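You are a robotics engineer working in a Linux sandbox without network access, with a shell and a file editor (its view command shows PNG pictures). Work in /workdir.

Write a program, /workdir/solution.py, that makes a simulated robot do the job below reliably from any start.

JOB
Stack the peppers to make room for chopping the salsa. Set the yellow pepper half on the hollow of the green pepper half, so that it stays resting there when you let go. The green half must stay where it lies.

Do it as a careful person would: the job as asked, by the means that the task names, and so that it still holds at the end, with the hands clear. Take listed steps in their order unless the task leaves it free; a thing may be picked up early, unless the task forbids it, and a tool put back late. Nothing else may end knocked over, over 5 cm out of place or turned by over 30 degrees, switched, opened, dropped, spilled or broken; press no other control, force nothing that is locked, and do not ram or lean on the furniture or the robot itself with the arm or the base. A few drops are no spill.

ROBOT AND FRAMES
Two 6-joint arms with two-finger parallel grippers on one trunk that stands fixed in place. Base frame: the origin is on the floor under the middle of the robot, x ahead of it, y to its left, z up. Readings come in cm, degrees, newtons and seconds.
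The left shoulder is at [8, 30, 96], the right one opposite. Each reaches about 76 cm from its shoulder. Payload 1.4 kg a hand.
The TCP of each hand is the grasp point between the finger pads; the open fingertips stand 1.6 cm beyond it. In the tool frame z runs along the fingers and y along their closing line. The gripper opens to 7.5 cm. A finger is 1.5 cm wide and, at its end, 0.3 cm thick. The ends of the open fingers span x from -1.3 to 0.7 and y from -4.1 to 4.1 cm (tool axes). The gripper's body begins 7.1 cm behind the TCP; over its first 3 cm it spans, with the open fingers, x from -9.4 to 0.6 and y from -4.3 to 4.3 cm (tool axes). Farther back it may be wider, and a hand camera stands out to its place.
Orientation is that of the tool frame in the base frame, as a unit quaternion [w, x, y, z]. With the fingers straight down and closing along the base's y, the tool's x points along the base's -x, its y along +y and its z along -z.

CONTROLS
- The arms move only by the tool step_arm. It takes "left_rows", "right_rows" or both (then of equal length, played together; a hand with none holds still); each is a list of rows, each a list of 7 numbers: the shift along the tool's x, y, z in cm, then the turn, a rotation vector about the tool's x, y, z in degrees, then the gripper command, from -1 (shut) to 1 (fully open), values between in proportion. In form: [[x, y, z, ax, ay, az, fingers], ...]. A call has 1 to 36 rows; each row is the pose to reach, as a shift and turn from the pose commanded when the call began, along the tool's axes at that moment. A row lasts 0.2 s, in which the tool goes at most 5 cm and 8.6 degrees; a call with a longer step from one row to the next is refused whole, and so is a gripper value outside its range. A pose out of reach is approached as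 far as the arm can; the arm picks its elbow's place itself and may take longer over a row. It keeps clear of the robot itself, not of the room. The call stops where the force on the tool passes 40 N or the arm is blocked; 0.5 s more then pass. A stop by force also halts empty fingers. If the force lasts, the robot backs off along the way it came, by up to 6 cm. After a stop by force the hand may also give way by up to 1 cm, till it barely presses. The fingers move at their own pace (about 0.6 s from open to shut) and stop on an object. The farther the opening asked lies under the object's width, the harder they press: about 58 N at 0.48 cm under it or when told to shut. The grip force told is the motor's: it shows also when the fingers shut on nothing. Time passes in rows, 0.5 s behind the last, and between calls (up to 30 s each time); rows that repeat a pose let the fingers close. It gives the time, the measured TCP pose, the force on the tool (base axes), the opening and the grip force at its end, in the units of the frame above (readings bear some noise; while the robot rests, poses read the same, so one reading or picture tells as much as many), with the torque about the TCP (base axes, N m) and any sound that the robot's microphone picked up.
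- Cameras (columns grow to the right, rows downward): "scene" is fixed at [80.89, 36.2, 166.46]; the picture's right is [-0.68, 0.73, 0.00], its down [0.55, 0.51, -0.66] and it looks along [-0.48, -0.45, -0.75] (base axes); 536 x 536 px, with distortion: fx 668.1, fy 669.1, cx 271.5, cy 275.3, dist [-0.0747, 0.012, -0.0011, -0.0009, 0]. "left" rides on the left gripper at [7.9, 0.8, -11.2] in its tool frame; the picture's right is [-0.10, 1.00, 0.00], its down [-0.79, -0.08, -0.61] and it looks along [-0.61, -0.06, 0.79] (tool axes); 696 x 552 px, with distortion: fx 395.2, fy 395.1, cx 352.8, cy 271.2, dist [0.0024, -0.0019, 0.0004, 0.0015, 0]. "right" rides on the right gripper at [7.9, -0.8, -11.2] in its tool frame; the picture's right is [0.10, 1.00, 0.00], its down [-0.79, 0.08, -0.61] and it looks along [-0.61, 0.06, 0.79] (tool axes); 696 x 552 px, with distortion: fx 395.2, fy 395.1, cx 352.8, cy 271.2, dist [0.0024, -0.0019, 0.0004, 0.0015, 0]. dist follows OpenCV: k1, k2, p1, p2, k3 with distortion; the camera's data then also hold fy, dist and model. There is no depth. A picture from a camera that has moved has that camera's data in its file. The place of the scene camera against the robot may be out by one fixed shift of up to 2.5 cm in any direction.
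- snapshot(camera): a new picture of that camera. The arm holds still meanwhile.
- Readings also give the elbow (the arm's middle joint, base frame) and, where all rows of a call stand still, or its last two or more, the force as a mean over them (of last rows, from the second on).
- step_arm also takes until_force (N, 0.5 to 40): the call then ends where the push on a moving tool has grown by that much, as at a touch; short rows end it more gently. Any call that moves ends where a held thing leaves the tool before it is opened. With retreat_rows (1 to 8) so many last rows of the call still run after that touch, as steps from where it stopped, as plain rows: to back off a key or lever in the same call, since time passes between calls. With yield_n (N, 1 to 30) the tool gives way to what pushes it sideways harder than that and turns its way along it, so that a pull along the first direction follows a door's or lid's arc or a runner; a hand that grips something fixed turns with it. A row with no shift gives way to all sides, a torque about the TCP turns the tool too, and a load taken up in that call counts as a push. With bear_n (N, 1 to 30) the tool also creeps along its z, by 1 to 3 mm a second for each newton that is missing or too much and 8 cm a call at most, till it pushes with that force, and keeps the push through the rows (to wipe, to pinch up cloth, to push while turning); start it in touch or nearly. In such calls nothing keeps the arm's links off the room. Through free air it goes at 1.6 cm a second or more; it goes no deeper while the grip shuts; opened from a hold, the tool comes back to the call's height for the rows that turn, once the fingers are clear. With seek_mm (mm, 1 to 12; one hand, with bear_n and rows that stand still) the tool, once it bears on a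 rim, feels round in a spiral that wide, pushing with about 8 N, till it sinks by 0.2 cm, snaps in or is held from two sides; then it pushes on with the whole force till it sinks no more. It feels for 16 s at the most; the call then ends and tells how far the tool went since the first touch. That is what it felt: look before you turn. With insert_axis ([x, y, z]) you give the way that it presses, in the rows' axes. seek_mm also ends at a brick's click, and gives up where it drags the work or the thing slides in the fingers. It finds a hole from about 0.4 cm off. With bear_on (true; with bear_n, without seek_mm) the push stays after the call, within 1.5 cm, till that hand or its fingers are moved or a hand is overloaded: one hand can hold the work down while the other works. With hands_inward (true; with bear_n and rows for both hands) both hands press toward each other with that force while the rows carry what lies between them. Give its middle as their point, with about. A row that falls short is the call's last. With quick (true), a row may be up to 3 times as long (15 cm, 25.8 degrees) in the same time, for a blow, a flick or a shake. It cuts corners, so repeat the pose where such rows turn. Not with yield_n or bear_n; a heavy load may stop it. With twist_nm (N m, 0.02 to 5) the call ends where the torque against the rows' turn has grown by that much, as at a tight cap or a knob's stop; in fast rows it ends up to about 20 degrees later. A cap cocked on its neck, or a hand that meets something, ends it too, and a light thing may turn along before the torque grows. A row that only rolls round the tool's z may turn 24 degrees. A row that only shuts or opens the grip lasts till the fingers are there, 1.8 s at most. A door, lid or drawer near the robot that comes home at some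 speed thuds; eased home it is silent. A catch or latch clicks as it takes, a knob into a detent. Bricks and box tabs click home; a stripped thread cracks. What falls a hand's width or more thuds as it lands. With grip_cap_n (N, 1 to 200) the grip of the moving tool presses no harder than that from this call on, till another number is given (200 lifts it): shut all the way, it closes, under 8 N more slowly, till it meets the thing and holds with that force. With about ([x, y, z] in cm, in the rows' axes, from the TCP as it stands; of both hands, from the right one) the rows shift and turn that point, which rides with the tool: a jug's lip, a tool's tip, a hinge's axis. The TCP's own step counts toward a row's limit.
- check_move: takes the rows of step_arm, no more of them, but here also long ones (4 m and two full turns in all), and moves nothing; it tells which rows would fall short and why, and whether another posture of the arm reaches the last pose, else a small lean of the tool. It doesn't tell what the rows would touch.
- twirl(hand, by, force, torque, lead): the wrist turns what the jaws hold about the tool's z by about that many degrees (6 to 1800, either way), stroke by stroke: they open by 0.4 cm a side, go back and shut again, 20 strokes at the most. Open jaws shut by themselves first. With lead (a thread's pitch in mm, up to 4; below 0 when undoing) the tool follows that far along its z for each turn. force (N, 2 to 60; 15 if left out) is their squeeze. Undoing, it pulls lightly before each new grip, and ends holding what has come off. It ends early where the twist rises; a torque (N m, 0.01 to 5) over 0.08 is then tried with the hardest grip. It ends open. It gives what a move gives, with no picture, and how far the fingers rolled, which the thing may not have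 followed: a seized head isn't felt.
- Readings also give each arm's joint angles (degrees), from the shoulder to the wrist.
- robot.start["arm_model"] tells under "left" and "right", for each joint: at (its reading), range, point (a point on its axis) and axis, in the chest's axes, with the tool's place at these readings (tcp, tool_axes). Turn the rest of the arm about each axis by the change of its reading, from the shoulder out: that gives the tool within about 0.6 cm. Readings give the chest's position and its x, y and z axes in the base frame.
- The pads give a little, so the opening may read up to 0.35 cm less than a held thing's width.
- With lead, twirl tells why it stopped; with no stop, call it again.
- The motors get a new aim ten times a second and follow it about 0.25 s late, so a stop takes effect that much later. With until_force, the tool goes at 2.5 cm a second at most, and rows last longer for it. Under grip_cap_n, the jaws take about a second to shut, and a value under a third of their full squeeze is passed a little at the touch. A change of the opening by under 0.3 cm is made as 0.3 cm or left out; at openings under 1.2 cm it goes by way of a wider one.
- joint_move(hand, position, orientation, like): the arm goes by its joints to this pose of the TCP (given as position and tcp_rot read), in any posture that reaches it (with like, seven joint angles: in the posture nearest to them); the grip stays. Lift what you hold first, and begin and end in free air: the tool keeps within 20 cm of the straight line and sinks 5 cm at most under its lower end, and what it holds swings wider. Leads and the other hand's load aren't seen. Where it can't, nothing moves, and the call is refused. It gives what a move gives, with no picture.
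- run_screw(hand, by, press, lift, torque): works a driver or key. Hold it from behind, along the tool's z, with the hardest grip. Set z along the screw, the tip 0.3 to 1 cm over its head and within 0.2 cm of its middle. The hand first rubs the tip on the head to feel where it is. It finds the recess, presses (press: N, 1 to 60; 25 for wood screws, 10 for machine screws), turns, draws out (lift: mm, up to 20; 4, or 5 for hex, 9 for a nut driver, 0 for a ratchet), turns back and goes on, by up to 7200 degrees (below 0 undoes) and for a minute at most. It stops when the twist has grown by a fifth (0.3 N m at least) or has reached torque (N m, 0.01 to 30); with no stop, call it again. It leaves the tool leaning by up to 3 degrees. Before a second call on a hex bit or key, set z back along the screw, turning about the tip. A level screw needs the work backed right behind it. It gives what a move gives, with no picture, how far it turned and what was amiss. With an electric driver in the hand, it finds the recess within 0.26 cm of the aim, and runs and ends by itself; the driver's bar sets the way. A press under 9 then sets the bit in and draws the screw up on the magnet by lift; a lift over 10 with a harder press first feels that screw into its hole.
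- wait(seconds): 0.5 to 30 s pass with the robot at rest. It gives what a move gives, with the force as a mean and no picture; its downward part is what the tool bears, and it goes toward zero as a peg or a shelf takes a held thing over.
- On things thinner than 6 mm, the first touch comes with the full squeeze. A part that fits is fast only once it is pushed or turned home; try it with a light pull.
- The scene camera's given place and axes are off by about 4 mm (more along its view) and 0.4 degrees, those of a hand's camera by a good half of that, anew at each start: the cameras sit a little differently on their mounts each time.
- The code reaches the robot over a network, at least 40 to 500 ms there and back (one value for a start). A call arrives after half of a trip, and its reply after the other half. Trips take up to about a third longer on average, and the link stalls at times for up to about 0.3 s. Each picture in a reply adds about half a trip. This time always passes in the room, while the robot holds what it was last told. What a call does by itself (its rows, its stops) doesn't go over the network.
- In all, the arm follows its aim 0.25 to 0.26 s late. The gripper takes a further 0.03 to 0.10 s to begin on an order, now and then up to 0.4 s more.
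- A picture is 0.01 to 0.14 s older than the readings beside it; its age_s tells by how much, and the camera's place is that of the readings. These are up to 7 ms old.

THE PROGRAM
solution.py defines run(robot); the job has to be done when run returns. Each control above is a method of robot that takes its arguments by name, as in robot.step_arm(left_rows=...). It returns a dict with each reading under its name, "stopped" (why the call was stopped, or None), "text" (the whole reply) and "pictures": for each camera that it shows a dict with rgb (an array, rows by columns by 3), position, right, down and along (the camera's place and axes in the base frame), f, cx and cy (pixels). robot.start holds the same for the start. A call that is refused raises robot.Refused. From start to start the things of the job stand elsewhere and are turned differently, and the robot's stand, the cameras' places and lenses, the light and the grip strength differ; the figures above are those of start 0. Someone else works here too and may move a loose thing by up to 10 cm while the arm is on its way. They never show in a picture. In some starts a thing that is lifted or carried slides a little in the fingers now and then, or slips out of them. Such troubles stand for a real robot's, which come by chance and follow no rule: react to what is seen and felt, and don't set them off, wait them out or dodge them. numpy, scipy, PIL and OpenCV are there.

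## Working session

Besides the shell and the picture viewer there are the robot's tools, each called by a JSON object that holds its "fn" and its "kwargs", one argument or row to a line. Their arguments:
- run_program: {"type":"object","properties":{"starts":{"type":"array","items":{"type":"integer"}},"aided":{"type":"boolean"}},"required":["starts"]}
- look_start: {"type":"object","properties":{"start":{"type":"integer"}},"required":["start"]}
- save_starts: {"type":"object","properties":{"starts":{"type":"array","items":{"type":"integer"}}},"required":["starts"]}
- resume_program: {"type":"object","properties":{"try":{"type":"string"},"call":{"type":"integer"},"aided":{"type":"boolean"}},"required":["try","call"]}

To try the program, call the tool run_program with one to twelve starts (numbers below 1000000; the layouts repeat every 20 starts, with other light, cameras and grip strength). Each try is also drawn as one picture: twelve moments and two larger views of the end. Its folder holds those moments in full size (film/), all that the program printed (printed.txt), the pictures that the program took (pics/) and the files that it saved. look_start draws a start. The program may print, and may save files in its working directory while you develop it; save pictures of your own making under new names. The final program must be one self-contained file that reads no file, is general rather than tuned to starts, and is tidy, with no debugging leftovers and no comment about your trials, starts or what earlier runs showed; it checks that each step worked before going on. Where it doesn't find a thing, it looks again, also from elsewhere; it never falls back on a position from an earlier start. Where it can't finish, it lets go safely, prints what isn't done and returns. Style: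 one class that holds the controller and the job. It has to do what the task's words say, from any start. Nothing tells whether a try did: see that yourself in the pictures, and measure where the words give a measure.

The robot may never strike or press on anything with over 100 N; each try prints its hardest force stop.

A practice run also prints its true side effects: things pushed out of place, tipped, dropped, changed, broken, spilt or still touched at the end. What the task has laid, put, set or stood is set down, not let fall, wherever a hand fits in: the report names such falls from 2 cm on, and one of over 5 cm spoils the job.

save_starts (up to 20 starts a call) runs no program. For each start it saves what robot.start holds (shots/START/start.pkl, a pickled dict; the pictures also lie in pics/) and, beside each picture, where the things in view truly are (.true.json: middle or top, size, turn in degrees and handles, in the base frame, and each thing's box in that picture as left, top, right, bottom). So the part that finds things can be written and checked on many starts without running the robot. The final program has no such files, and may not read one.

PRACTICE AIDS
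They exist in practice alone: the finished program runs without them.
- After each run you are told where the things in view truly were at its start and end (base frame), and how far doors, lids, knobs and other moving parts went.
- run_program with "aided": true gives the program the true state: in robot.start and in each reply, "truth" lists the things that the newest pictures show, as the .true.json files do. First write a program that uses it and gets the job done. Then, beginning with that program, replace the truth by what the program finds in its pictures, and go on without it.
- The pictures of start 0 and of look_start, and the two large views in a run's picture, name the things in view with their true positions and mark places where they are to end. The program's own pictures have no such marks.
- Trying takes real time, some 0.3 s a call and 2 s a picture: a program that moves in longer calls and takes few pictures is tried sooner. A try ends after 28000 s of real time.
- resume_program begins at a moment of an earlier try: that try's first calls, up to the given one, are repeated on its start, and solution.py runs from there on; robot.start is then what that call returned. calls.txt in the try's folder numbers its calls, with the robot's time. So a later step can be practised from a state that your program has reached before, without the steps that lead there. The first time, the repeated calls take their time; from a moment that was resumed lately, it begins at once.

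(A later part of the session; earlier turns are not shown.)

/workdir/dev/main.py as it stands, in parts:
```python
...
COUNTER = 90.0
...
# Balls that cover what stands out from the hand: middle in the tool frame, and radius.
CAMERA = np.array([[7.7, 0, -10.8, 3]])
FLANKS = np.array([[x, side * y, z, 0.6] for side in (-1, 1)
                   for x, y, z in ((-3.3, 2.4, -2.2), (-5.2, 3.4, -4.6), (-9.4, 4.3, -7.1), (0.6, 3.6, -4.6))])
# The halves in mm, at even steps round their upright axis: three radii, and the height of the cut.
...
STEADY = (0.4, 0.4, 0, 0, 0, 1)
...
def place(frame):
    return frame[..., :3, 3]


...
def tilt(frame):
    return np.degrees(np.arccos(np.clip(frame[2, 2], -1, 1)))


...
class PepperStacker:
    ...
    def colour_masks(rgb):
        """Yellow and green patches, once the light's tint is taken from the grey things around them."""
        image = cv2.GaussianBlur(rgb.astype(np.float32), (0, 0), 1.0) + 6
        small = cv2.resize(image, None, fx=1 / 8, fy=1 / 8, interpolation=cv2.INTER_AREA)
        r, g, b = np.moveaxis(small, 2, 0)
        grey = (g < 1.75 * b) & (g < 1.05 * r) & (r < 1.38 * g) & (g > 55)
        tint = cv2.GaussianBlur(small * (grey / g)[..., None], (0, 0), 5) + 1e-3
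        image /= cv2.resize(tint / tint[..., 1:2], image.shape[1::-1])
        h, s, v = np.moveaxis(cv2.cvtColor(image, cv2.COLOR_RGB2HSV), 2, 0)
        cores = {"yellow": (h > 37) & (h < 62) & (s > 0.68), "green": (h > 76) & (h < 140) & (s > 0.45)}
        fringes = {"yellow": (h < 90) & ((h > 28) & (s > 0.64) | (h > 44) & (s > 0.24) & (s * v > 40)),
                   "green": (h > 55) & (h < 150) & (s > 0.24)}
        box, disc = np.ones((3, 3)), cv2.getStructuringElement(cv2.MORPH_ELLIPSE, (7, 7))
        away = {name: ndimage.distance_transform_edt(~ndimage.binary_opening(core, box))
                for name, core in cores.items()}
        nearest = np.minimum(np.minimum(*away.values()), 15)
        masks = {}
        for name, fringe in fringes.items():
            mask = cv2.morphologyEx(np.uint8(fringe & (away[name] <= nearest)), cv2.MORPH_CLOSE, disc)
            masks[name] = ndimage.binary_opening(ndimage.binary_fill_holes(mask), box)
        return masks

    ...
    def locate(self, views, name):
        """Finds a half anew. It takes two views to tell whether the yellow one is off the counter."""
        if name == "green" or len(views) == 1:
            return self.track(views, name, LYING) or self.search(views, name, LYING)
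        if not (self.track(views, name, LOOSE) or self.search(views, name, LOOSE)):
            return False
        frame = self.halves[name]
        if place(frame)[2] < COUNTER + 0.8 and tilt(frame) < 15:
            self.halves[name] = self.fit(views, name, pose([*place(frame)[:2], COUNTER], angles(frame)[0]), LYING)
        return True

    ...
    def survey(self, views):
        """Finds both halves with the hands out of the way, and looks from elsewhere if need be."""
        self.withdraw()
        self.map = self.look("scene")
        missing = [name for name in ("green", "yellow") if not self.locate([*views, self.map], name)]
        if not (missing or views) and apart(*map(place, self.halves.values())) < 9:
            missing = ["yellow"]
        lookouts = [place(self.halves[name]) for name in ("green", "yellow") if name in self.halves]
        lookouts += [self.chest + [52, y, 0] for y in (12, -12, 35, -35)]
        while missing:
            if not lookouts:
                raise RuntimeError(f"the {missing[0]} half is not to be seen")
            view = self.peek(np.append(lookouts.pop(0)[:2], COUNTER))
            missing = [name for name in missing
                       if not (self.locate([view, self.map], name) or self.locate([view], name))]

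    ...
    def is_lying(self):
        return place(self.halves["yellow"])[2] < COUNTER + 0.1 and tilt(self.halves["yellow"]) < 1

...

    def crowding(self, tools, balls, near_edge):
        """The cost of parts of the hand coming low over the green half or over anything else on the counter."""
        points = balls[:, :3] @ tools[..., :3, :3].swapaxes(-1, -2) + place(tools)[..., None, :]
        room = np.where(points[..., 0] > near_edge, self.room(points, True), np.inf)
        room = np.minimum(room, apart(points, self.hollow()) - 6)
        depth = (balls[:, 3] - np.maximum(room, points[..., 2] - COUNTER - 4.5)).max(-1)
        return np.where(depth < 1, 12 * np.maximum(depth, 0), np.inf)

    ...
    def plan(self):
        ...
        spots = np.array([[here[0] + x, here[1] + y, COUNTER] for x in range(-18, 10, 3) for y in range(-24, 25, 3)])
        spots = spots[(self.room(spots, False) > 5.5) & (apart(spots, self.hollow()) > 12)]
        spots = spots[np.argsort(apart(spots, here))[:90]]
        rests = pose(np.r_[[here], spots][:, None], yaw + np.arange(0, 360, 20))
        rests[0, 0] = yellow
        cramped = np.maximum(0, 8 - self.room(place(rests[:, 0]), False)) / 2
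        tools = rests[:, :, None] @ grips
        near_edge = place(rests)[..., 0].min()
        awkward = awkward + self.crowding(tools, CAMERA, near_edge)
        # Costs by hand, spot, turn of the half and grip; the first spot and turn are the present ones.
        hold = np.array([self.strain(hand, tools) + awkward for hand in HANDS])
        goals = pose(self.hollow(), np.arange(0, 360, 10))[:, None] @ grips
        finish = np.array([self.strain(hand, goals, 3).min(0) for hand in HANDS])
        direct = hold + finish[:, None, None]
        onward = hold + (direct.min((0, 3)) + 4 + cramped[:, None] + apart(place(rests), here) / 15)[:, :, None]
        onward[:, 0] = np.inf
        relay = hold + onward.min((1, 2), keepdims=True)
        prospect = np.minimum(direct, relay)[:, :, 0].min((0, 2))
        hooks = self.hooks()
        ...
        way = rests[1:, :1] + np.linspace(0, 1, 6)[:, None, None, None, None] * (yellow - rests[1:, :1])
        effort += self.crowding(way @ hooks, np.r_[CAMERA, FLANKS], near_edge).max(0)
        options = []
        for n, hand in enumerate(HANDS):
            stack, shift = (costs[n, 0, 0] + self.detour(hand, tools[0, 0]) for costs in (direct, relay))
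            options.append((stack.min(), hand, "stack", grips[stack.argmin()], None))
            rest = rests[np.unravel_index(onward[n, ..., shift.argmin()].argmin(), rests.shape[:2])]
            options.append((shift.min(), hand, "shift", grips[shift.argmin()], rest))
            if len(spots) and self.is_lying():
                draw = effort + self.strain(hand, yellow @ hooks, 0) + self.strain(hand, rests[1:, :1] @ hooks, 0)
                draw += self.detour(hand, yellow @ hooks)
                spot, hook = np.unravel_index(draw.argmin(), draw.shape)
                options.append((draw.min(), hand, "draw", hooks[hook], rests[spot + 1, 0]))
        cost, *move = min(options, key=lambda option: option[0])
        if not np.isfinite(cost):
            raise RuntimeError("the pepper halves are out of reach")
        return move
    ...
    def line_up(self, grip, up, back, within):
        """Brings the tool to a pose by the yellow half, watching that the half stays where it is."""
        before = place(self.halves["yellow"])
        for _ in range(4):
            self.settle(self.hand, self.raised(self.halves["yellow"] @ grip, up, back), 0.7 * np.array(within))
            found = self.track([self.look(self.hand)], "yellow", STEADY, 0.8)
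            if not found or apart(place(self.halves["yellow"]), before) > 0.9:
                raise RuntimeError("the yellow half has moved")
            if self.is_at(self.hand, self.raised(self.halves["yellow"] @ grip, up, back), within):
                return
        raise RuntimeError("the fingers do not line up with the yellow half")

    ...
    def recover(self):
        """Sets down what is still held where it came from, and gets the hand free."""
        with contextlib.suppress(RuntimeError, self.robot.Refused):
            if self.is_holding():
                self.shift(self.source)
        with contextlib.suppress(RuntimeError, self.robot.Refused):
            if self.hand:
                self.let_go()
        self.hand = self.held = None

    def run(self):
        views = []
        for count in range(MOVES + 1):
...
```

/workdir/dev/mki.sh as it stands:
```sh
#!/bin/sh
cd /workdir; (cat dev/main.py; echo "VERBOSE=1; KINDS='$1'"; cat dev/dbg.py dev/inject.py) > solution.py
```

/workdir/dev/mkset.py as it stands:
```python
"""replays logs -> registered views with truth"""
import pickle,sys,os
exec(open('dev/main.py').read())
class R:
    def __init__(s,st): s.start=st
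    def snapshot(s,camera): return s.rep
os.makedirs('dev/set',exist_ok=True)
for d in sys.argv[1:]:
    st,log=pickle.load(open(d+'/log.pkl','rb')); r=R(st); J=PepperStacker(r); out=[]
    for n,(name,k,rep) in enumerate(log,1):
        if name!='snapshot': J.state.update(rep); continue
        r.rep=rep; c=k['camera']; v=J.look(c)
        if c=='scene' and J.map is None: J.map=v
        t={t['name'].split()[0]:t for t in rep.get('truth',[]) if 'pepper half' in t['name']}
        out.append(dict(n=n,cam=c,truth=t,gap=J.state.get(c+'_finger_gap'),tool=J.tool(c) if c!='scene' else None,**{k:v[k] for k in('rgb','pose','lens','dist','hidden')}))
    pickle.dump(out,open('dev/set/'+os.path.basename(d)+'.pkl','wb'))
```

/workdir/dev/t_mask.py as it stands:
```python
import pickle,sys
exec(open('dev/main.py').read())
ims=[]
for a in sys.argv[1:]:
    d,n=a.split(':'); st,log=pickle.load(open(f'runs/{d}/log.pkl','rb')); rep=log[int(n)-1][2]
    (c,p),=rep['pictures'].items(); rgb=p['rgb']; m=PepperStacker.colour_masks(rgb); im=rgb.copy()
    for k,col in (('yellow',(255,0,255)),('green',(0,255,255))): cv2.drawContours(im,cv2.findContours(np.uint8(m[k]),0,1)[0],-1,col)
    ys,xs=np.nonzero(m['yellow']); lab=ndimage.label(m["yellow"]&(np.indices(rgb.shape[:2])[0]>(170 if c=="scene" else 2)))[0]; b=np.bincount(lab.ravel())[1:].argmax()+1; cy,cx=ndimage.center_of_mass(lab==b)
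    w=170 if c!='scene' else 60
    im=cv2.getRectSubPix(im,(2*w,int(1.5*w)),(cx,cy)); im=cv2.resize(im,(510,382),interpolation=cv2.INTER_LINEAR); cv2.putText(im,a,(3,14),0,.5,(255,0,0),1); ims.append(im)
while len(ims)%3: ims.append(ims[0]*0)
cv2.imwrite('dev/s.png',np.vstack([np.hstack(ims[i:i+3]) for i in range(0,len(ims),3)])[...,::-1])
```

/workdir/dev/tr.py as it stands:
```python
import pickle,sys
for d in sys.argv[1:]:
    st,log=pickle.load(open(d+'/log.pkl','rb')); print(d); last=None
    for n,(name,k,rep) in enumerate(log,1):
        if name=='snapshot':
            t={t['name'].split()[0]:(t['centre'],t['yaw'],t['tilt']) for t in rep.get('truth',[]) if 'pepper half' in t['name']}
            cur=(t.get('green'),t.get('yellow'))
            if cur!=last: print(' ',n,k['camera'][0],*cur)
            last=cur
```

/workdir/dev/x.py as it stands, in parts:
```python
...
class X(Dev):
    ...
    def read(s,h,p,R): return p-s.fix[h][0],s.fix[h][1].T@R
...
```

View /workdir/dev/s.png

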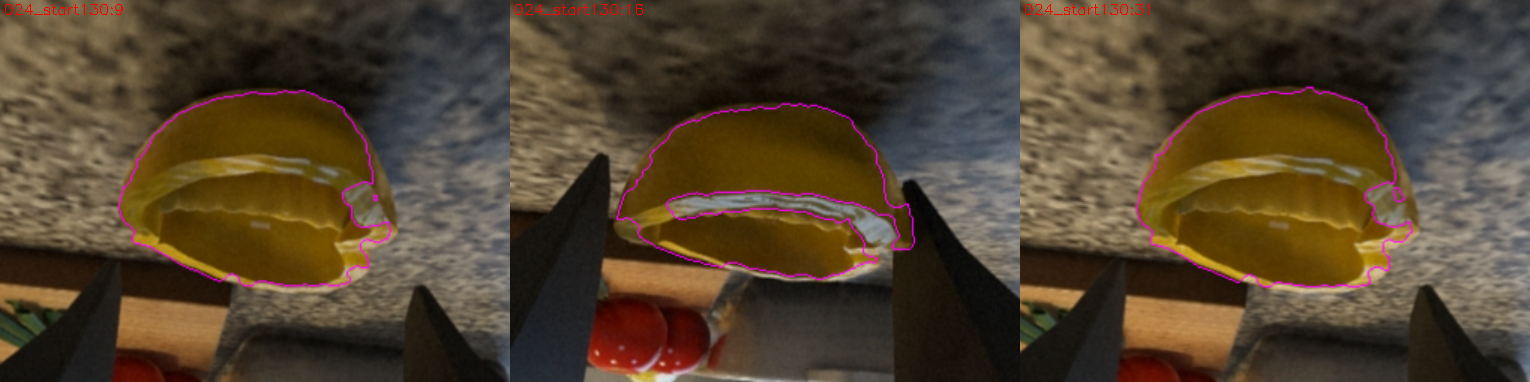

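```bash
cd /workdir; cp dev/main.py dev/main_v024.py; python3 - <<'E'
s=open('dev/main.py').read()
def rep(a,b):
    global s
    assert s.count(a)==1,(s.count(a),a)
    s=s.replace(a,b)
rep('''        box, disc = np.ones((3, 3)), cv2.getStructuringElement(cv2.MORPH_ELLIPSE, (7, 7))
''','''        box = np.ones((3, 3))
''')
rep('''            mask = cv2.morphologyEx(np.uint8(fringe & (away[name] <= nearest)), cv2.MORPH_CLOSE, disc)
''','''            mask = np.uint8(fringe & (away[name] <= nearest))
            widest_gap = 1 + 2 * max(3, int(0.07 * np.sqrt(mask.sum())))
            disc = cv2.getStructuringElement(cv2.MORPH_ELLIPSE, (widest_gap, widest_gap))
            mask = cv2.morphologyEx(mask, cv2.MORPH_CLOSE, disc)
''')
rep('''"yellow", STEADY, 0.8)''','''"yellow", STEADY, 0.75)''')
rep('''CAMERA = np.array([[7.7, 0, -10.8, 3]])
''','''CAMERA = np.array([[7.7, 0, -10.8, 3]])
TIPS = np.array([[0, -4, 1.2, 0.3], [0, 4, 1.2, 0.3]])
''')
rep('''        """Finds a half anew. It takes two views to tell whether the yellow one is off the counter."""
        if name == "green" or len(views) == 1:
''','''        """Finds a half anew. It takes a hand's view to tell whether the yellow one is off the counter."""
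        if name == "green" or views[0] is self.map:
''')
rep("tilt(frame) < 15:","tilt(frame) < 25:")
rep('''        lookouts = [place(self.halves[name]) for name in ("green", "yellow") if name in self.halves]
''','''        lookouts = [place(self.halves[name]) for name in sorted(self.halves, key=missing.count, reverse=True)]
''')
rep('''    def crowding(self, tools, balls, near_edge):''','''    def crowding(self, tools, balls, near_edge, deepest=1):''')
rep("np.where(depth < 1, 12","np.where(depth < deepest, 12")
rep('''        awkward = awkward + self.crowding(tools, CAMERA, near_edge)
''','''        awkward = awkward + self.crowding(tools, CAMERA, near_edge)
        awkward[0, 0] += self.crowding(tools[0, 0], TIPS, near_edge, np.inf)
''')
rep("if len(spots) and self.is_lying():","if len(spots) and here[2] < COUNTER + 1.5:")
rep('''        self.hand = self.held = None

    def run''','''        self.hand = self.held = None
        self.halves.pop("yellow", None)

    def run''')
open('dev/main.py','w').write(s)
E
python3 dev/mkset.py runs/024_start130 runs/024_start129 runs/024_start128 runs/024_start125 runs/024_start127;  python3 dev/t_mask.py 024_start130:9 024_start130:16 024_start130:31 022_start123:26 022_start123:33 024_start139:40; time python3 dev/t_search.py; python3 dev/t_joint.py
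```

```text
scene 66 rms 4.4 min score 0.87 margins [0.03, 0.037, 0.037, 0.05, 0.05, 0.053, 0.057, 0.059]
    020_start20 3 scene True -19 0.87 0.03
    020_start38 5 scene True 167 0.94 0.05
    021_start38 5 scene True 167 0.94 0.05
hand 83 rms 2.2 min score 0.92 margins [0.027, 0.035, 0.039, 0.042, 0.042, 0.046, 0.047, 0.047]
    019_start18 31 left True -5 0.96 0.082
    020_start23 8 left True -4 0.94 0.051
    020_start25 5 left True -179 0.92 0.048
    020_start30 6 right True -6 0.93 0.027
    021_start23 22 left True -7 0.93 0.039
    021_start38 20 right True -4 0.97 0.067
    024_start127 6 right True -5 0.97 0.09
    024_start127 13 left True -4 0.97 0.077
    024_start129 5 left True 177 0.94 0.161
-10 15 12 mean [-1.29  0.15 -0.2 ] rms [4.52 2.77 3.63] max [13.94  6.3   7.17] shift 0.14 0.32
15 25 31 mean [0.5  0.89 0.38] rms [2.89 2.8  3.54] max [8.44 6.57 9.92] shift 0.08 0.42
25 35 70 mean [0.14 0.57 0.61] rms [1.29 1.46 2.96] max [3.53 4.64 9.92] shift 0.05 0.15
35 50 78 mean [0.2  0.86 1.38] rms [1.31 1.7  3.09] max [4.   5.37 9.92] shift 0.05 0.13
50 90 4 mean [ 0.09 -0.29  0.19] rms [1.34 0.79 3.54] max [2.37 1.09 5.9 ] shift 0.21 0.73
real	0m48.772s
user	1m34.245s
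sys	0m1.756s
```

View /workdir/dev/s.png

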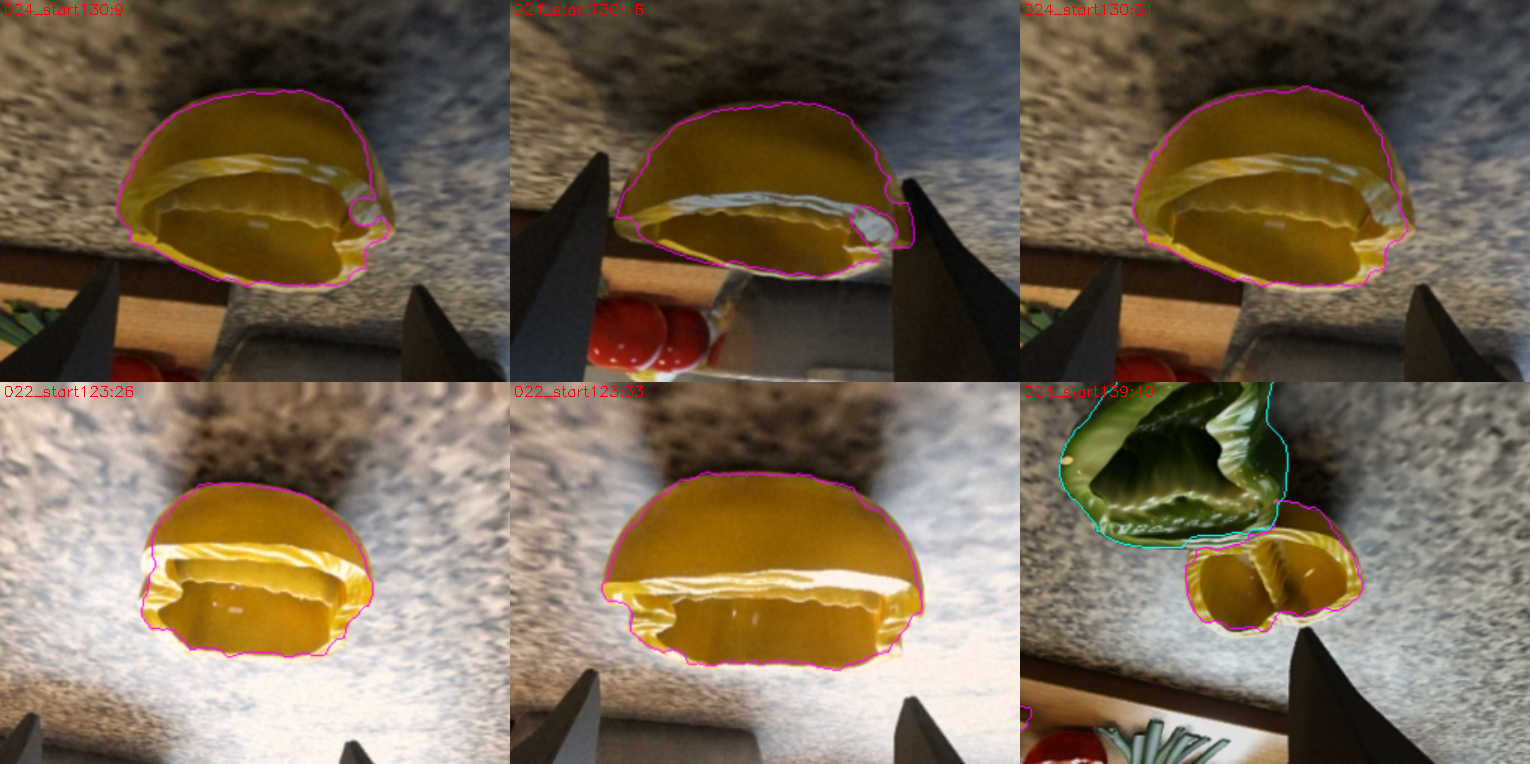

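```bash
cd /workdir; dev/mki.sh CDDCDD
```

```text
(no output)
```

{"fn": "run_program", "kwargs": {
  "starts": [124,133,137,139,141,142,145,147,148,151,155,156],
  "aided": true
}}

```text
start 124: the program ran to its end; ended at 95 s after 39 calls; force stops 0; side effects: none; picture: runs/025_start124/film.png
truly, at the start (base frame, cm): yellow pepper half middle [53.6, 27.6, 91.5], turned 70.0 degrees; green pepper half middle [51.4, 4.4, 91.8], turned -120.0 degrees; kitchen scale tare button middle [45.8, -73.1, 91.9], slid to -0.0 (shut 0.0, open 0.2); kitchen scale middle [54.0, -67.0, 90.9], turned -86.0 degrees; top pan unit pan drawer middle [54.6, -65.4, 77.0], slid to 0.0 (shut 0.0, open 47.5)
truly, at the end (base frame, cm): yellow pepper half middle [51.0, 2.7, 94.6], turned 50.0 degrees; green pepper half middle [50.9, 2.0, 91.8], turned -134.0 degrees; kitchen scale tare button middle [45.8, -73.1, 91.9], slid to -0.0 (shut 0.0, open 0.2); teaspoon middle [46.0, 75.0, 90.7], turned -82.0 degrees; kitchen scale middle [54.0, -67.0, 90.9], turned -86.0 degrees; pastry brush middle [54.0, 77.0, 90.6], turned -75.0 degrees; top pan unit pan drawer middle [54.6, -65.4, 77.0], slid to 0.0 (shut 0.0, open 47.5)
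truly, parts that move: kitchen scale tare button slides from 0 (shut) to 2 (open) mm: -0 at the start, -0 to -0 on the way, -0 at the end; top pan unit pan drawer slides from 0 (shut) to 475 (open) mm: 0 at the start, 0 to 0 on the way, 0 at the end
INJECT D
  drop at foot [51.69  6.62 95.31] hollow [51.75  5.08 93.1 ]
A step failed: injected slip.
The yellow half rests on the hollow of the green half.

start 133: the program ran to its end; ended at 151 s after 84 calls; force stops 0; side effects: none; picture: runs/025_start133/film.png
truly, at the start (base frame, cm): yellow pepper half middle [52.8, 4.8, 91.5], turned -145.0 degrees; green pepper half middle [47.3, -10.7, 91.8], turned 147.0 degrees; left middle cupboard door middle [39.9, 27.2, 50.5], turned to 0.0 degrees (shut 0.0, open 108.0); right middle cupboard door middle [39.9, -17.6, 50.5], turned to 0.0 degrees (shut 0.0, open 108.0); pepper bowl middle [73.7, -20.8, 93.7], turned -90.0 degrees
truly, at the end (base frame, cm): yellow pepper half middle [47.1, -11.4, 94.6], turned -138.0 degrees; green pepper half middle [47.1, -11.3, 91.8], turned 146.0 degrees; kitchen scale tare button middle [50.8, -83.1, 91.9], slid to -0.0 (shut 0.0, open 0.2)
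truly, parts that move: left middle cupboard door turns from 0 (shut) to 108 (open) degrees: 0 at the start, 0 to 0 on the way, 0 at the end; right middle cupboard door turns from 0 (shut) to 108 (open) degrees: 0 at the start, 0 to 0 on the way, 0 at the end; kitchen scale tare button slides from 0 (shut) to 2 (open) mm: -0 at the start, -0 to -0 on the way, -0 at the end
INJECT D
  drop at foot [48.95 -3.63 95.08] hollow [47.25 -9.12 93.1 ]
A step failed: injected slip.
The yellow half rests on the hollow of the green half.

start 137: the program ran to its end; ended at 104 s after 54 calls; force stops 0; side effects: none; picture: runs/025_start137/film.png
truly, at the start (base frame, cm): yellow pepper half middle [57.8, 15.0, 91.5], turned 69.0 degrees; green pepper half middle [49.7, -11.1, 91.8], turned 130.0 degrees; left middle cupboard door middle [44.9, 32.2, 50.5], turned to 0.0 degrees (shut 0.0, open 108.0); right middle cupboard door middle [44.9, -12.6, 50.5], turned to 0.0 degrees (shut 0.0, open 108.0)
truly, at the end (base frame, cm): yellow pepper half middle [49.5, -11.3, 94.6], turned 72.0 degrees; green pepper half middle [49.6, -11.3, 91.8], turned 132.0 degrees
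truly, parts that move: left middle cupboard door turns from 0 (shut) to 108 (open) degrees: 0 at the start, 0 to 0 on the way, 0 at the end; right middle cupboard door turns from 0 (shut) to 108 (open) degrees: 0 at the start, 0 to 0 on the way, 0 at the end
INJECT C
  drop at foot [51.04 -1.11 94.44] hollow [ 48.19 -11.18  93.1 ]
A step failed: injected slip.
The yellow half rests on the hollow of the green half.

start 139: the program ran to its end; ended at 135 s after 65 calls; force stops 0; side effects: none; picture: runs/025_start139/film.png
truly, at the start (base frame, cm): yellow pepper half middle [48.1, 1.3, 91.5], turned 58.0 degrees; green pepper half middle [43.8, -14.6, 91.8], turned 164.0 degrees; teaspoon middle [46.0, 65.0, 90.7], turned -82.0 degrees; pastry brush middle [54.0, 67.0, 90.6], turned -75.0 degrees; kitchen scale tare button middle [45.8, -83.1, 91.9], slid to -0.0 (shut 0.0, open 0.2)
truly, at the end (base frame, cm): yellow pepper half middle [43.9, -14.9, 94.7], turned 43.0 degrees; green pepper half middle [43.7, -14.6, 91.8], turned 164.0 degrees; teaspoon middle [46.0, 65.0, 90.7], turned -82.0 degrees; pastry brush middle [54.0, 67.0, 90.6], turned -75.0 degrees; kitchen scale tare button middle [45.8, -83.1, 91.9], slid to -0.0 (shut 0.0, open 0.2); kitchen scale middle [54.0, -77.0, 90.9], turned -86.0 degrees
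truly, parts that move: kitchen scale tare button slides from 0 (shut) to 2 (open) mm: -0 at the start, -0 to -0 on the way, -0 at the end
INJECT C
  drop at foot [48.75 -0.88 94.55] hollow [ 45.42 -13.99  93.1 ]
A step failed: injected slip.
The yellow half rests on the hollow of the green half.

start 141: the program ran to its end; ended at 76 s after 32 calls; force stops 0; side effects: none; picture: runs/025_start141/film.png
truly, at the start (base frame, cm): yellow pepper half middle [53.6, 23.0, 91.5], turned 10.0 degrees; green pepper half middle [45.3, -3.7, 91.8], turned -73.0 degrees; kitchen scale middle [54.0, -67.0, 90.9], turned -86.0 degrees
truly, at the end (base frame, cm): yellow pepper half middle [45.4, -3.6, 94.6], turned 22.0 degrees; green pepper half middle [45.6, -4.2, 91.8], turned -81.0 degrees; kitchen scale tare button middle [45.8, -73.1, 91.9], slid to -0.0 (shut 0.0, open 0.2); teaspoon middle [46.0, 75.0, 90.7], turned -82.0 degrees; kitchen scale middle [54.0, -67.0, 90.9], turned -86.0 degrees; pastry brush middle [54.0, 77.0, 90.6], turned -75.0 degrees; top pan unit pan drawer middle [54.6, -65.4, 77.0], slid to 0.0 (shut 0.0, open 47.5)
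truly, parts that move: top pan unit pan drawer slides from 0 (shut) to 475 (open) mm: 0 at the start, 0 to 0 on the way, 0 at the end; kitchen scale tare button slides from 0 (shut) to 2 (open) mm: -0 at the start, -0 to -0 on the way, -0 at the end
INJECT D
  drop at foot [46.2  -0.35 95.4 ] hollow [45.94 -1.83 93.1 ]
A step failed: injected slip.
The yellow half rests on the hollow of the green half.

start 142: the program ran to its end; ended at 141 s after 70 calls; force stops 0; side effects: none; picture: runs/025_start142/film.png
truly, at the start (base frame, cm): yellow pepper half middle [59.3, 23.6, 91.5], turned -118.0 degrees; green pepper half middle [57.1, 0.5, 91.8], turned 46.0 degrees; left middle cupboard door middle [39.9, 32.2, 50.5], turned to 0.0 degrees (shut 0.0, open 108.0); right middle cupboard door middle [39.9, -12.6, 50.5], turned to 0.0 degrees (shut 0.0, open 108.0); teaspoon middle [51.0, 70.0, 90.7], turned -82.0 degrees
truly, at the end (base frame, cm): yellow pepper half middle [57.6, 0.1, 94.6], turned -128.0 degrees; green pepper half middle [57.7, 0.1, 91.8], turned 45.0 degrees; teaspoon middle [51.0, 70.0, 90.7], turned -82.0 degrees; kitchen scale middle [59.0, -72.0, 90.9], turned -86.0 degrees; pastry brush middle [59.0, 72.0, 90.6], turned -75.0 degrees
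truly, parts that move: left middle cupboard door turns from 0 (shut) to 108 (open) degrees: 0 at the start, 0 to 0 on the way, 0 at the end; right middle cupboard door turns from 0 (shut) to 108 (open) degrees: 0 at the start, 0 to 0 on the way, 0 at the end
INJECT D
  drop at foot [57.65  5.51 95.2 ] hollow [57.6   2.07 93.1 ]
A step failed: injected slip.
The yellow half rests on the hollow of the green half.

start 145: the program ran to its end; ended at 159 s after 76 calls; force stops 0; side effects: none; picture: runs/025_start145/film.png
truly, at the start (base frame, cm): yellow pepper half middle [49.9, 24.7, 91.5], turned -53.0 degrees; green pepper half middle [42.4, -13.4, 91.8], turned -24.0 degrees; kitchen scale middle [54.0, -72.0, 90.9], turned -86.0 degrees; teaspoon middle [46.0, 70.0, 90.7], turned -82.0 degrees
truly, at the end (base frame, cm): yellow pepper half middle [42.0, -13.5, 94.6], turned -82.0 degrees; green pepper half middle [42.1, -13.6, 91.8], turned -30.0 degrees; teaspoon middle [46.0, 70.0, 90.7], turned -82.0 degrees; kitchen scale tare button middle [45.8, -78.1, 91.9], slid to -0.0 (shut 0.0, open 0.2); pastry brush middle [54.0, 72.0, 90.6], turned -75.0 degrees; kitchen scale middle [54.0, -72.0, 90.9], turned -86.0 degrees
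truly, parts that move: kitchen scale tare button slides from 0 (shut) to 2 (open) mm: -0 at the start, -0 to -0 on the way, -0 at the end
INJECT D
  drop at foot [ 43.49 -10.87  95.17] hollow [ 43.05 -13.66  93.1 ]
A step failed: injected slip.
A step failed: the yellow half has moved.
The yellow half rests on the hollow of the green half.

start 147: the program ran to its end; ended at 151 s after 73 calls; force stops 0; side effects: none; picture: runs/025_start147/film.png
truly, at the start (base frame, cm): yellow pepper half middle [50.8, 6.8, 91.5], turned 162.0 degrees; green pepper half middle [48.7, -7.5, 91.8], turned 12.0 degrees; pastry brush middle [54.0, 67.0, 90.6], turned -75.0 degrees; kitchen scale middle [54.0, -77.0, 90.9], turned -86.0 degrees
truly, at the end (base frame, cm): yellow pepper half middle [48.8, -7.3, 94.6], turned 129.0 degrees; green pepper half middle [48.8, -7.5, 91.8], turned 12.0 degrees; pastry brush middle [54.0, 67.0, 90.6], turned -75.0 degrees; kitchen scale tare button middle [45.8, -83.1, 91.9], slid to -0.0 (shut 0.0, open 0.2); kitchen scale middle [54.0, -77.0, 90.9], turned -86.0 degrees
truly, parts that move: kitchen scale tare button slides from 0 (shut) to 2 (open) mm: -0 at the start, -0 to -0 on the way, -0 at the end
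INJECT C
  drop at foot [40.3   1.44 94.62] hollow [49.13 -5.94 93.1 ]
A step failed: injected slip.
The yellow half rests on the hollow of the green half.

start 148: the program ran to its end; ended at 118 s after 55 calls; force stops 0; side effects: none; picture: runs/025_start148/film.png
truly, at the start (base frame, cm): yellow pepper half middle [42.6, 5.7, 91.5], turned -174.0 degrees; green pepper half middle [44.0, -7.8, 91.8], turned 171.0 degrees; kitchen scale middle [54.0, -72.0, 90.9], turned -86.0 degrees
truly, at the end (base frame, cm): yellow pepper half middle [44.0, -8.1, 94.7], turned -144.0 degrees; green pepper half middle [44.0, -7.8, 91.8], turned 171.0 degrees; kitchen scale tare button middle [45.8, -78.1, 91.9], slid to -0.0 (shut 0.0, open 0.2); kitchen scale middle [54.0, -72.0, 90.9], turned -86.0 degrees
truly, parts that move: kitchen scale tare button slides from 0 (shut) to 2 (open) mm: -0 at the start, -0 to -0 on the way, -0 at the end
INJECT C
  drop at foot [40.97  3.14 93.61] hollow [42.43 -9.43 93.1 ]
A step failed: injected slip.
The yellow half rests on the hollow of the green half.

start 151: the program ran to its end; ended at 103 s after 60 calls; force stops 0; side effects: none; picture: runs/025_start151/film.png
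truly, at the start (base frame, cm): yellow pepper half middle [38.6, 9.4, 91.5], turned 156.0 degrees; green pepper half middle [40.7, -2.1, 91.8], turned 58.0 degrees; kitchen scale middle [54.0, -72.0, 90.9], turned -86.0 degrees
truly, at the end (base frame, cm): yellow pepper half middle [40.4, -2.2, 94.6], turned 157.0 degrees; green pepper half middle [40.7, -2.1, 91.8], turned 58.0 degrees; kitchen scale tare button middle [45.8, -78.1, 91.9], slid to -0.0 (shut 0.0, open 0.2); pastry brush middle [54.0, 72.0, 90.6], turned -75.0 degrees; kitchen scale middle [54.0, -72.0, 90.9], turned -86.0 degrees
truly, parts that move: kitchen scale tare button slides from 0 (shut) to 2 (open) mm: -0 at the start, -0 to -0 on the way, -0 at the end
INJECT C
  drop at foot [37.86  5.23 93.57] hollow [39.57 -3.32 93.1 ]
A step failed: injected slip.
The yellow half rests on the hollow of the green half.

start 155: the program ran to its end; ended at 138 s after 65 calls; force stops 0; side effects: none; picture: runs/025_start155/film.png
truly, at the start (base frame, cm): yellow pepper half middle [36.3, 13.4, 91.5], turned 177.0 degrees; green pepper half middle [40.2, -8.6, 91.8], turned -73.0 degrees; kitchen scale middle [54.0, -72.0, 90.9], turned -86.0 degrees; teaspoon middle [46.0, 70.0, 90.7], turned -82.0 degrees
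truly, at the end (base frame, cm): yellow pepper half middle [40.8, -9.4, 94.7], turned -137.0 degrees; green pepper half middle [40.4, -9.3, 91.8], turned -71.0 degrees; teaspoon middle [46.0, 70.0, 90.7], turned -82.0 degrees; kitchen scale tare button middle [45.8, -78.1, 91.9], slid to -0.0 (shut 0.0, open 0.2); pastry brush middle [54.0, 72.0, 90.6], turned -75.0 degrees; kitchen scale middle [54.0, -72.0, 90.9], turned -86.0 degrees
truly, parts that move: kitchen scale tare button slides from 0 (shut) to 2 (open) mm: -0 at the start, -0 to -0 on the way, -0 at the end; right middle cupboard door turns from 0 (shut) to 108 (open) degrees: 0 at the start, 0 to 0 on the way, 0 at the end
INJECT D
  drop at foot [39.69 -0.7  95.07] hollow [41.19 -7.79 93.1 ]
A step failed: injected slip.
The yellow half rests on the hollow of the green half.

start 156: the program ran to its end; ended at 128 s after 63 calls; force stops 0; side effects: none; picture: runs/025_start156/film.png
truly, at the start (base frame, cm): yellow pepper half middle [51.1, 10.7, 91.5], turned 75.0 degrees; green pepper half middle [50.8, -19.3, 91.8], turned 94.0 degrees; teaspoon middle [56.0, 60.0, 90.7], turned -82.0 degrees; right middle cupboard door middle [44.9, -22.6, 50.5], turned to 0.0 degrees (shut 0.0, open 108.0); left middle cupboard door middle [44.9, 22.2, 50.5], turned to 0.0 degrees (shut 0.0, open 108.0)
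truly, at the end (base frame, cm): yellow pepper half middle [50.8, -19.5, 94.6], turned 109.0 degrees; green pepper half middle [50.9, -19.6, 91.8], turned 94.0 degrees; teaspoon middle [56.0, 60.0, 90.7], turned -82.0 degrees
truly, parts that move: right middle cupboard door turns from 0 (shut) to 108 (open) degrees: 0 at the start, 0 to 0 on the way, 0 at the end; left middle cupboard door turns from 0 (shut) to 108 (open) degrees: 0 at the start, 0 to 0 on the way, 0 at the end
INJECT D
  drop at foot [ 49.53 -15.27  94.76] hollow [ 49.89 -16.76  93.1 ]
A step failed: injected slip.
The yellow half rests on the hollow of the green half.
```

```bash
cd /workdir; python3 dev/tr.py runs/025_start124 runs/025_start145 runs/025_start142 runs/025_start155; for s in 124 145 142 155 133 147; do echo == $s; grep -E 'PLAN|>>>' runs/025_start$s/log.txt | cut -c1-150; done; grep -A50 'injected slip' runs/025_start145/log.txt | grep -v ' look ' | cut -c1-150 | head -42
```

```text
runs/025_start124
  3 s ([51.4, 4.4, 91.8], -120.0, 0) ([53.6, 27.6, 91.5], 70.0, 0)
  18 l ([51.4, 4.4, 91.8], -120.0, 0) ([53.6, 27.4, 91.5], 70.0, 0)
  21 l ([51.4, 4.4, 91.8], -120.0, 0) ([53.6, 27.4, 95.9], 70.0, 0)
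  24 l ([51.4, 4.4, 91.8], -120.0, 0) ([52.2, 12.4, 96.5], 60.0, 0)
  31 l ([50.9, 2.0, 91.8], -134.0, 0) ([51.0, 2.7, 94.6], 50.0, 12)
runs/025_start145
  3 s ([42.4, -13.4, 91.8], -24.0, 0) ([49.9, 24.7, 91.5], -53.0, 0)
  12 l ([42.4, -13.4, 91.8], -24.0, 0) ([50.0, 24.5, 91.5], -54.0, 0)
  15 l ([42.4, -13.4, 91.8], -24.0, 0) ([49.9, 24.6, 96.0], -54.0, 0)
  19 l ([42.4, -13.4, 91.8], -24.0, 0) ([44.6, -4.8, 96.6], -124.0, 2)
  26 l ([42.2, -13.6, 91.8], -28.0, 0) ([47.1, -9.9, 92.6], -71.0, 47)
  43 l ([42.1, -13.7, 91.8], -30.0, 0) ([48.8, -8.5, 91.5], -82.0, 0)
  65 r ([42.1, -13.7, 91.8], -30.0, 0) ([48.9, -8.5, 96.2], -82.0, 1)
  67 r ([42.1, -13.7, 91.8], -30.0, 0) ([48.9, -8.5, 96.6], -82.0, 1)
  69 r ([42.1, -13.7, 91.8], -30.0, 0) ([42.0, -13.5, 96.1], -82.0, 1)
  74 r ([42.1, -13.6, 91.8], -30.0, 0) ([42.0, -13.5, 94.6], -82.0, 4)
runs/025_start142
  5 s ([57.1, 0.5, 91.8], 46.0, 0) ([59.3, 23.6, 91.5], -118.0, 0)
  20 l ([57.1, 0.5, 91.8], 46.0, 0) ([59.3, 23.5, 91.5], -118.0, 0)
  23 l ([57.1, 0.5, 91.8], 46.0, 0) ([59.2, 23.5, 95.6], -118.0, 0)
  26 l ([57.1, 0.5, 91.8], 46.0, 0) ([57.7, 8.7, 96.6], -118.0, 1)
  33 l ([57.5, 0.1, 91.8], 44.0, 0) ([54.3, 7.1, 91.5], -158.0, 0)
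  50 l ([57.5, 0.1, 91.8], 44.0, 0) ([54.4, 7.0, 91.5], -157.0, 0)
  53 l ([57.5, 0.1, 91.8], 44.0, 0) ([54.4, 7.1, 96.0], -157.0, 0)
  56 l ([57.5, 0.1, 91.8], 44.0, 0) ([54.2, 7.3, 96.5], -128.0, 3)
  58 l ([57.5, 0.1, 91.8], 44.0, 0) ([57.0, 0.8, 96.8], -128.0, 3)
  61 l ([57.5, 0.1, 91.8], 44.0, 0) ([57.6, 0.2, 96.1], -128.0, 3)
  67 l ([57.7, 0.1, 91.8], 45.0, 0) ([57.6, 0.1, 94.6], -128.0, 3)
runs/025_start155
  3 s ([40.2, -8.6, 91.8], -73.0, 0) ([36.3, 13.4, 91.5], 177.0, 0)
  16 l ([40.2, -8.6, 91.8], -73.0, 0) ([36.3, 13.5, 96.1], 177.0, 0)
  19 l ([40.2, -8.6, 91.8], -73.0, 0) ([38.7, -0.4, 96.5], -144.0, 2)
  26 l ([40.3, -9.1, 91.8], -71.0, 0) ([38.0, -0.9, 91.5], -117.0, 0)
  48 l ([40.3, -9.1, 91.8], -71.0, 0) ([38.1, -0.9, 91.5], -117.0, 0)
  51 l ([40.3, -9.1, 91.8], -71.0, 0) ([38.2, -1.0, 96.0], -117.0, 0)
  54 l ([40.3, -9.1, 91.8], -71.0, 0) ([38.1, -1.5, 96.4], -136.0, 0)
  56 l ([40.3, -9.1, 91.8], -71.0, 0) ([40.7, -8.9, 96.7], -136.0, 1)
  62 l ([40.4, -9.3, 91.8], -71.0, 0) ([40.8, -9.4, 94.7], -137.0, 6)
== 124
[9|31.3] PLAN left stack ypr [ -6.72 -35.    -0.  ] slack 5.7 
[11|38.1] PLAN left stack ypr [-18.68 -30.    -0.  ] slack 4.7 
>>> A step failed: injected slip.
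>>> The yellow half rests on the hollow of the green half.
== 145
[3|8.9] PLAN left stack ypr [ 29.94 -40.     0.  ] slack 6.2 
[5|15.4] PLAN left stack ypr [ 31.26 -40.     0.  ] slack 6.0 
>>> A step failed: injected slip.
[32|73.0] PLAN left draw ypr [-97.11 -33.27  12.7 ] slack 2.4 (array([47.14, -1.87, 90.  ]), -60)
[35|84.1] PLAN left draw ypr [-97.09 -33.26  12.69] slack 2.5 (array([46.97, -1.77, 90.  ]), -60)
>>> A step failed: the yellow half has moved.
[52|120.5] PLAN right stack ypr [  9.14 -20.     0.  ] slack 2.8 
[55|127.9] PLAN right stack ypr [  8.1 -20.    0. ] slack 2.8 
>>> The yellow half rests on the hollow of the green half.
== 142
[11|34.3] PLAN left stack ypr [-26.45 -45.    -0.  ] slack 4.7 
[13|41.7] PLAN left stack ypr [-30.82 -45.    -0.  ] slack 4.4 
>>> A step failed: injected slip.
[41|95.8] PLAN left stack ypr [-71.69 -45.     0.  ] slack 3.1 
[44|104.8] PLAN left stack ypr [-68.69 -45.     0.  ] slack 3.0 
>>> The yellow half rests on the hollow of the green half.
== 155
[3|9.2] PLAN left stack ypr [-90.73 -30.     0.  ] slack 5.8 
[6|20.3] PLAN left stack ypr [-93.6 -30.    0. ] slack 5.7 
>>> A step failed: injected slip.
[34|83.2] PLAN left stack ypr [-29.36 -30.     0.  ] slack 6.0 
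[37|91.1] PLAN left stack ypr [-27.18 -30.    -0.  ] slack 5.9 
>>> The yellow half rests on the hollow of the green half.
== 133
[5|11.4] PLAN left stack ypr [-54.2 -40.    0. ] slack 4.1 
[8|20.2] PLAN left stack ypr [-56.01 -40.     0.  ] slack 3.7 
>>> A step failed: injected slip.
[36|73.9] PLAN left draw ypr [ 31.55  -0.   -32.  ] slack 3.5 (array([46.91,  3.44, 90.  ]), -141)
[39|81.9] PLAN left draw ypr [ 32.27   0.   -32.  ] slack 3.5 (array([46.87,  3.42, 90.  ]), -140)
[58|109.3] PLAN left stack ypr [-47.03 -40.    -0.  ] slack 5.5 
[61|117.2] PLAN left stack ypr [-47.34 -40.     0.  ] slack 5.6 
>>> The yellow half rests on the hollow of the green half.
== 147
[3|9.1] PLAN right draw ypr [127.1  -0.  -32. ] slack 3.3 (array([39.11,  2.3 , 90.  ]), 162)
[6|21.9] PLAN right draw ypr [123.31   0.   -32.  ] slack 3.7 (array([39.02,  2.3 , 90.  ]), 158)
[22|54.5] PLAN right stack ypr [ 72.42 -25.     0.  ] slack 4.6 
[25|63.6] PLAN right stack ypr [ 76.91 -25.     0.  ] slack 4.2 
>>> A step failed: injected slip.
[47|104.4] PLAN right stack ypr [ 75.16 -25.     0.  ] slack 4.3 
[50|114.0] PLAN right stack ypr [ 76.9 -25.    0. ] slack 4.2 
>>> The yellow half rests on the hollow of the green half.
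>>> A step failed: injected slip.
[23|50.9]   mv l 4 tool [ 43.44 -10.77  97.82] lag [-0.06  0.07  0.1 ] gap 7.5 0.0 F [-0.6, 0.3, 0.8] 
[24|52.3]   mv l 4 tool [ 43.26 -10.57 100.84] lag [0.03 0.07 0.25] gap 7.5 0.1 F [-1.6, 2.1, -1.6] 
[25|54.0]   mv l 5 tool [ 41.02  -8.96 104.31] lag [ 0.21 -0.07 -1.15] gap 7.5 0.0 F [-0.4, 0.3, -1.5] 
[28|62.0]   mv l 31 tool [ 20.52  54.06 101.26] lag [-0.05 -0.31 -0.08] gap 7.5 0.1 F [-0.7, -1.9, -0.4] 
[29|62.0] track green True ['s'] mid [ 42.52 -14.15  91.8 ] yaw -29 tilt 0 iou [0.95] | TRUE [42.2, -13.6, 91.8] -28.0 0
[29|62.0] search yellow none
[30|67.5]   mv r 21 tool [ 38.55 -16.11 102.92] lag [-0.3  -0.37 -0.08] gap 7.5 0.0 F [-4.0, -3.1, -3.5] 
[32|73.0]   mv r 21 tool [ 20.2  -54.6  101.61] lag [ 0.    0.21 -0.01] gap 7.5 0.1 F [-2.2, 2.7, -2.7] 
[32|73.0] search yellow True ['r', 's'] mid [ 47.73 -10.16  92.63] yaw -60 tilt 38 iou [0.88 0.88] | TRUE [47.1, -9.9, 92.6] -71.0 47
[32|73.0] PLAN left draw ypr [-97.11 -33.27  12.7 ] slack 2.4 (array([47.14, -1.87, 90.  ]), -60)
[34|84.1]   mv l 38 tool [ 44.43  -5.46 101.37] lag [0.05 0.16 0.21] gap 7.5 0.0 F [-3.2, 3.5, -2.1] 
[35|84.1] track yellow True ['l'] mid [ 47.56 -10.06  92.66] yaw -60 tilt 38 iou [0.92] | TRUE [47.1, -9.9, 92.6] -71.0 47
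[35|84.1] PLAN left draw ypr [-97.09 -33.26  12.69] slack 2.5 (array([46.97, -1.77, 90.  ]), -60)
[36|87.3]   mv l 4 tool [ 44.51  -5.6  101.47] lag [0.07 0.01 0.06] gap 2.96 0.0 F [2.4, -1.6, 2.0] 
[37|89.4]   mv l 7 tool [44.33 -6.41 97.18] lag [-0.07  0.12  0.52] gap 2.96 0.1 F [1.0, 0.0, 1.4] 
[38|90.2]   mv l 1 tool [44.48 -6.58 96.83] lag [-0.06  0.06  0.63] gap 2.96 0.1 F [-1.0, 2.2, 1.1] 
[39|90.2] track yellow True ['l'] mid [ 47.62 -10.04  92.62] yaw -60 tilt 38 iou [0.92] | TRUE [47.1, -9.9, 92.6] -71.0 47
[40|92.2]   mv l 3 tool [44.81 -7.31 95.32] lag [-0.02  0.13  0.58] gap 2.96 0.2 F [-0.3, 0.5, 1.1] 
[41|93.5]   mv l 3 tool [44.84 -8.12 93.63] lag [-0.2   0.29  0.15] gap 2.96 0.0 F [-2.3, 3.6, -0.5] 
[42|94.3]   mv l 1 tool [45.11 -8.41 94.05] lag [-0.11  0.16  0.13] gap 2.96 0.1 F [-7.4, 7.1, -1.8] 
[43|94.3] track yellow True ['l'] mid [48.6  -9.43 91.76] yaw -59 tilt 38 iou [0.82] | TRUE [48.8, -8.5, 91.5] -82.0 0
>>> A step failed: the yellow half has moved.
[44|96.6]   mv l 4 tool [45.19 -8.39 94.01] lag [-0.08  0.17  0.15] gap 2.96 0.0 F [-5.3, 4.3, -1.6] 
[45|98.9]   mv l 8 tool [44.12 -5.26 99.15] lag [-0.1  -0.15 -1.  ] gap 2.96 0.0 F [-0.3, -1.3, -2.0] 
[48|108.3]   mv l 38 tool [ 20.45  53.98 101.42] lag [ 0.01 -0.19 -0.05] gap 7.5 0.0 F [-1.1, -2.7, -2.0] 
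[49|108.3] track green True ['s'] mid [ 42.46 -14.29  91.8 ] yaw -26 tilt 0 iou [0.93] | TRUE [42.1, -13.7, 91.8] -30.0 0
[49|108.3] search yellow True ['s'] mid [49.06 -8.76 91.5 ] yaw -76 tilt 0 iou [0.93] | TRUE [48.8, -8.5, 91.5] -82.0 0
[50|114.3]   mv r 24 tool [ 45.29 -10.79 103.1 ] lag [-0.17 -0.26  0.1 ] gap 7.5 0.2 F [-4.0, -3.9, -3.1] 
[52|120.5]   mv r 24 tool [ 20.23 -54.71 101.44] lag [-0.05  0.17 -0.12] gap 7.5 0.0 F [-1.0, 1.9, -2.1] 
[52|120.5] track yellow True ['r', 's'] mid [49.04 -8.87 91.61] yaw -79 tilt 2 iou [0.95 0.93] | TRUE [48.8, -8.5, 91.5] -82.0 0
[52|120.5] PLAN right stack ypr [  9.14 -20.     0.  ] slack 2.8 
[54|127.9]   mv r 25 tool [ 47.11  -9.29 100.49] lag [ 0.03 -0.16  0.26] gap 7.5 0.0 F [-10.9, -5.5, -5.4] 
[55|127.9] search yellow True ['r'] mid [49.22 -8.79 91.5 ] yaw -82 tilt 0 iou [0.97] | TRUE [48.8, -8.5, 91.5] -82.0 0
[55|127.9] PLAN right stack ypr [  8.1 -20.    0. ] slack 2.8 
[56|131.9]   mv r 8 tool [48.7  -8.56 95.9 ] lag [-0.12  0.12  0.63] gap 7.5 0.1 F [-8.7, -4.8, -3.4] 
[57|132.7]   mv r 1 tool [48.79 -8.7  95.44] lag [-0.18  0.26  0.54] gap 7.5 0.0 F [-1.1, -0.8, -0.1] 
[58|133.6]   mv r 1 tool [48.89 -8.89 95.46] lag [-0.15  0.21  0.47] gap 7.5 0.0 F [-0.2, -0.8, 1.2] 
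[59|133.6] track yellow True ['r'] mid [49.24 -8.8  91.5 ] yaw -82 tilt 0 iou [0.97] | TRUE [48.8, -8.5, 91.5] -82.0 0
[60|135.8]   mv r 4 tool [48.8  -8.84 92.27] lag [-0.23  0.23  0.21] gap 7.5 0.0 F [3.7, 2.8, 2.0] 
[61|135.8] track yellow True ['r'] mid [49.24 -8.81 91.5 ] yaw -81 tilt 0 iou [0.97] | TRUE [48.8, -8.5, 91.5] -82.0 0
```

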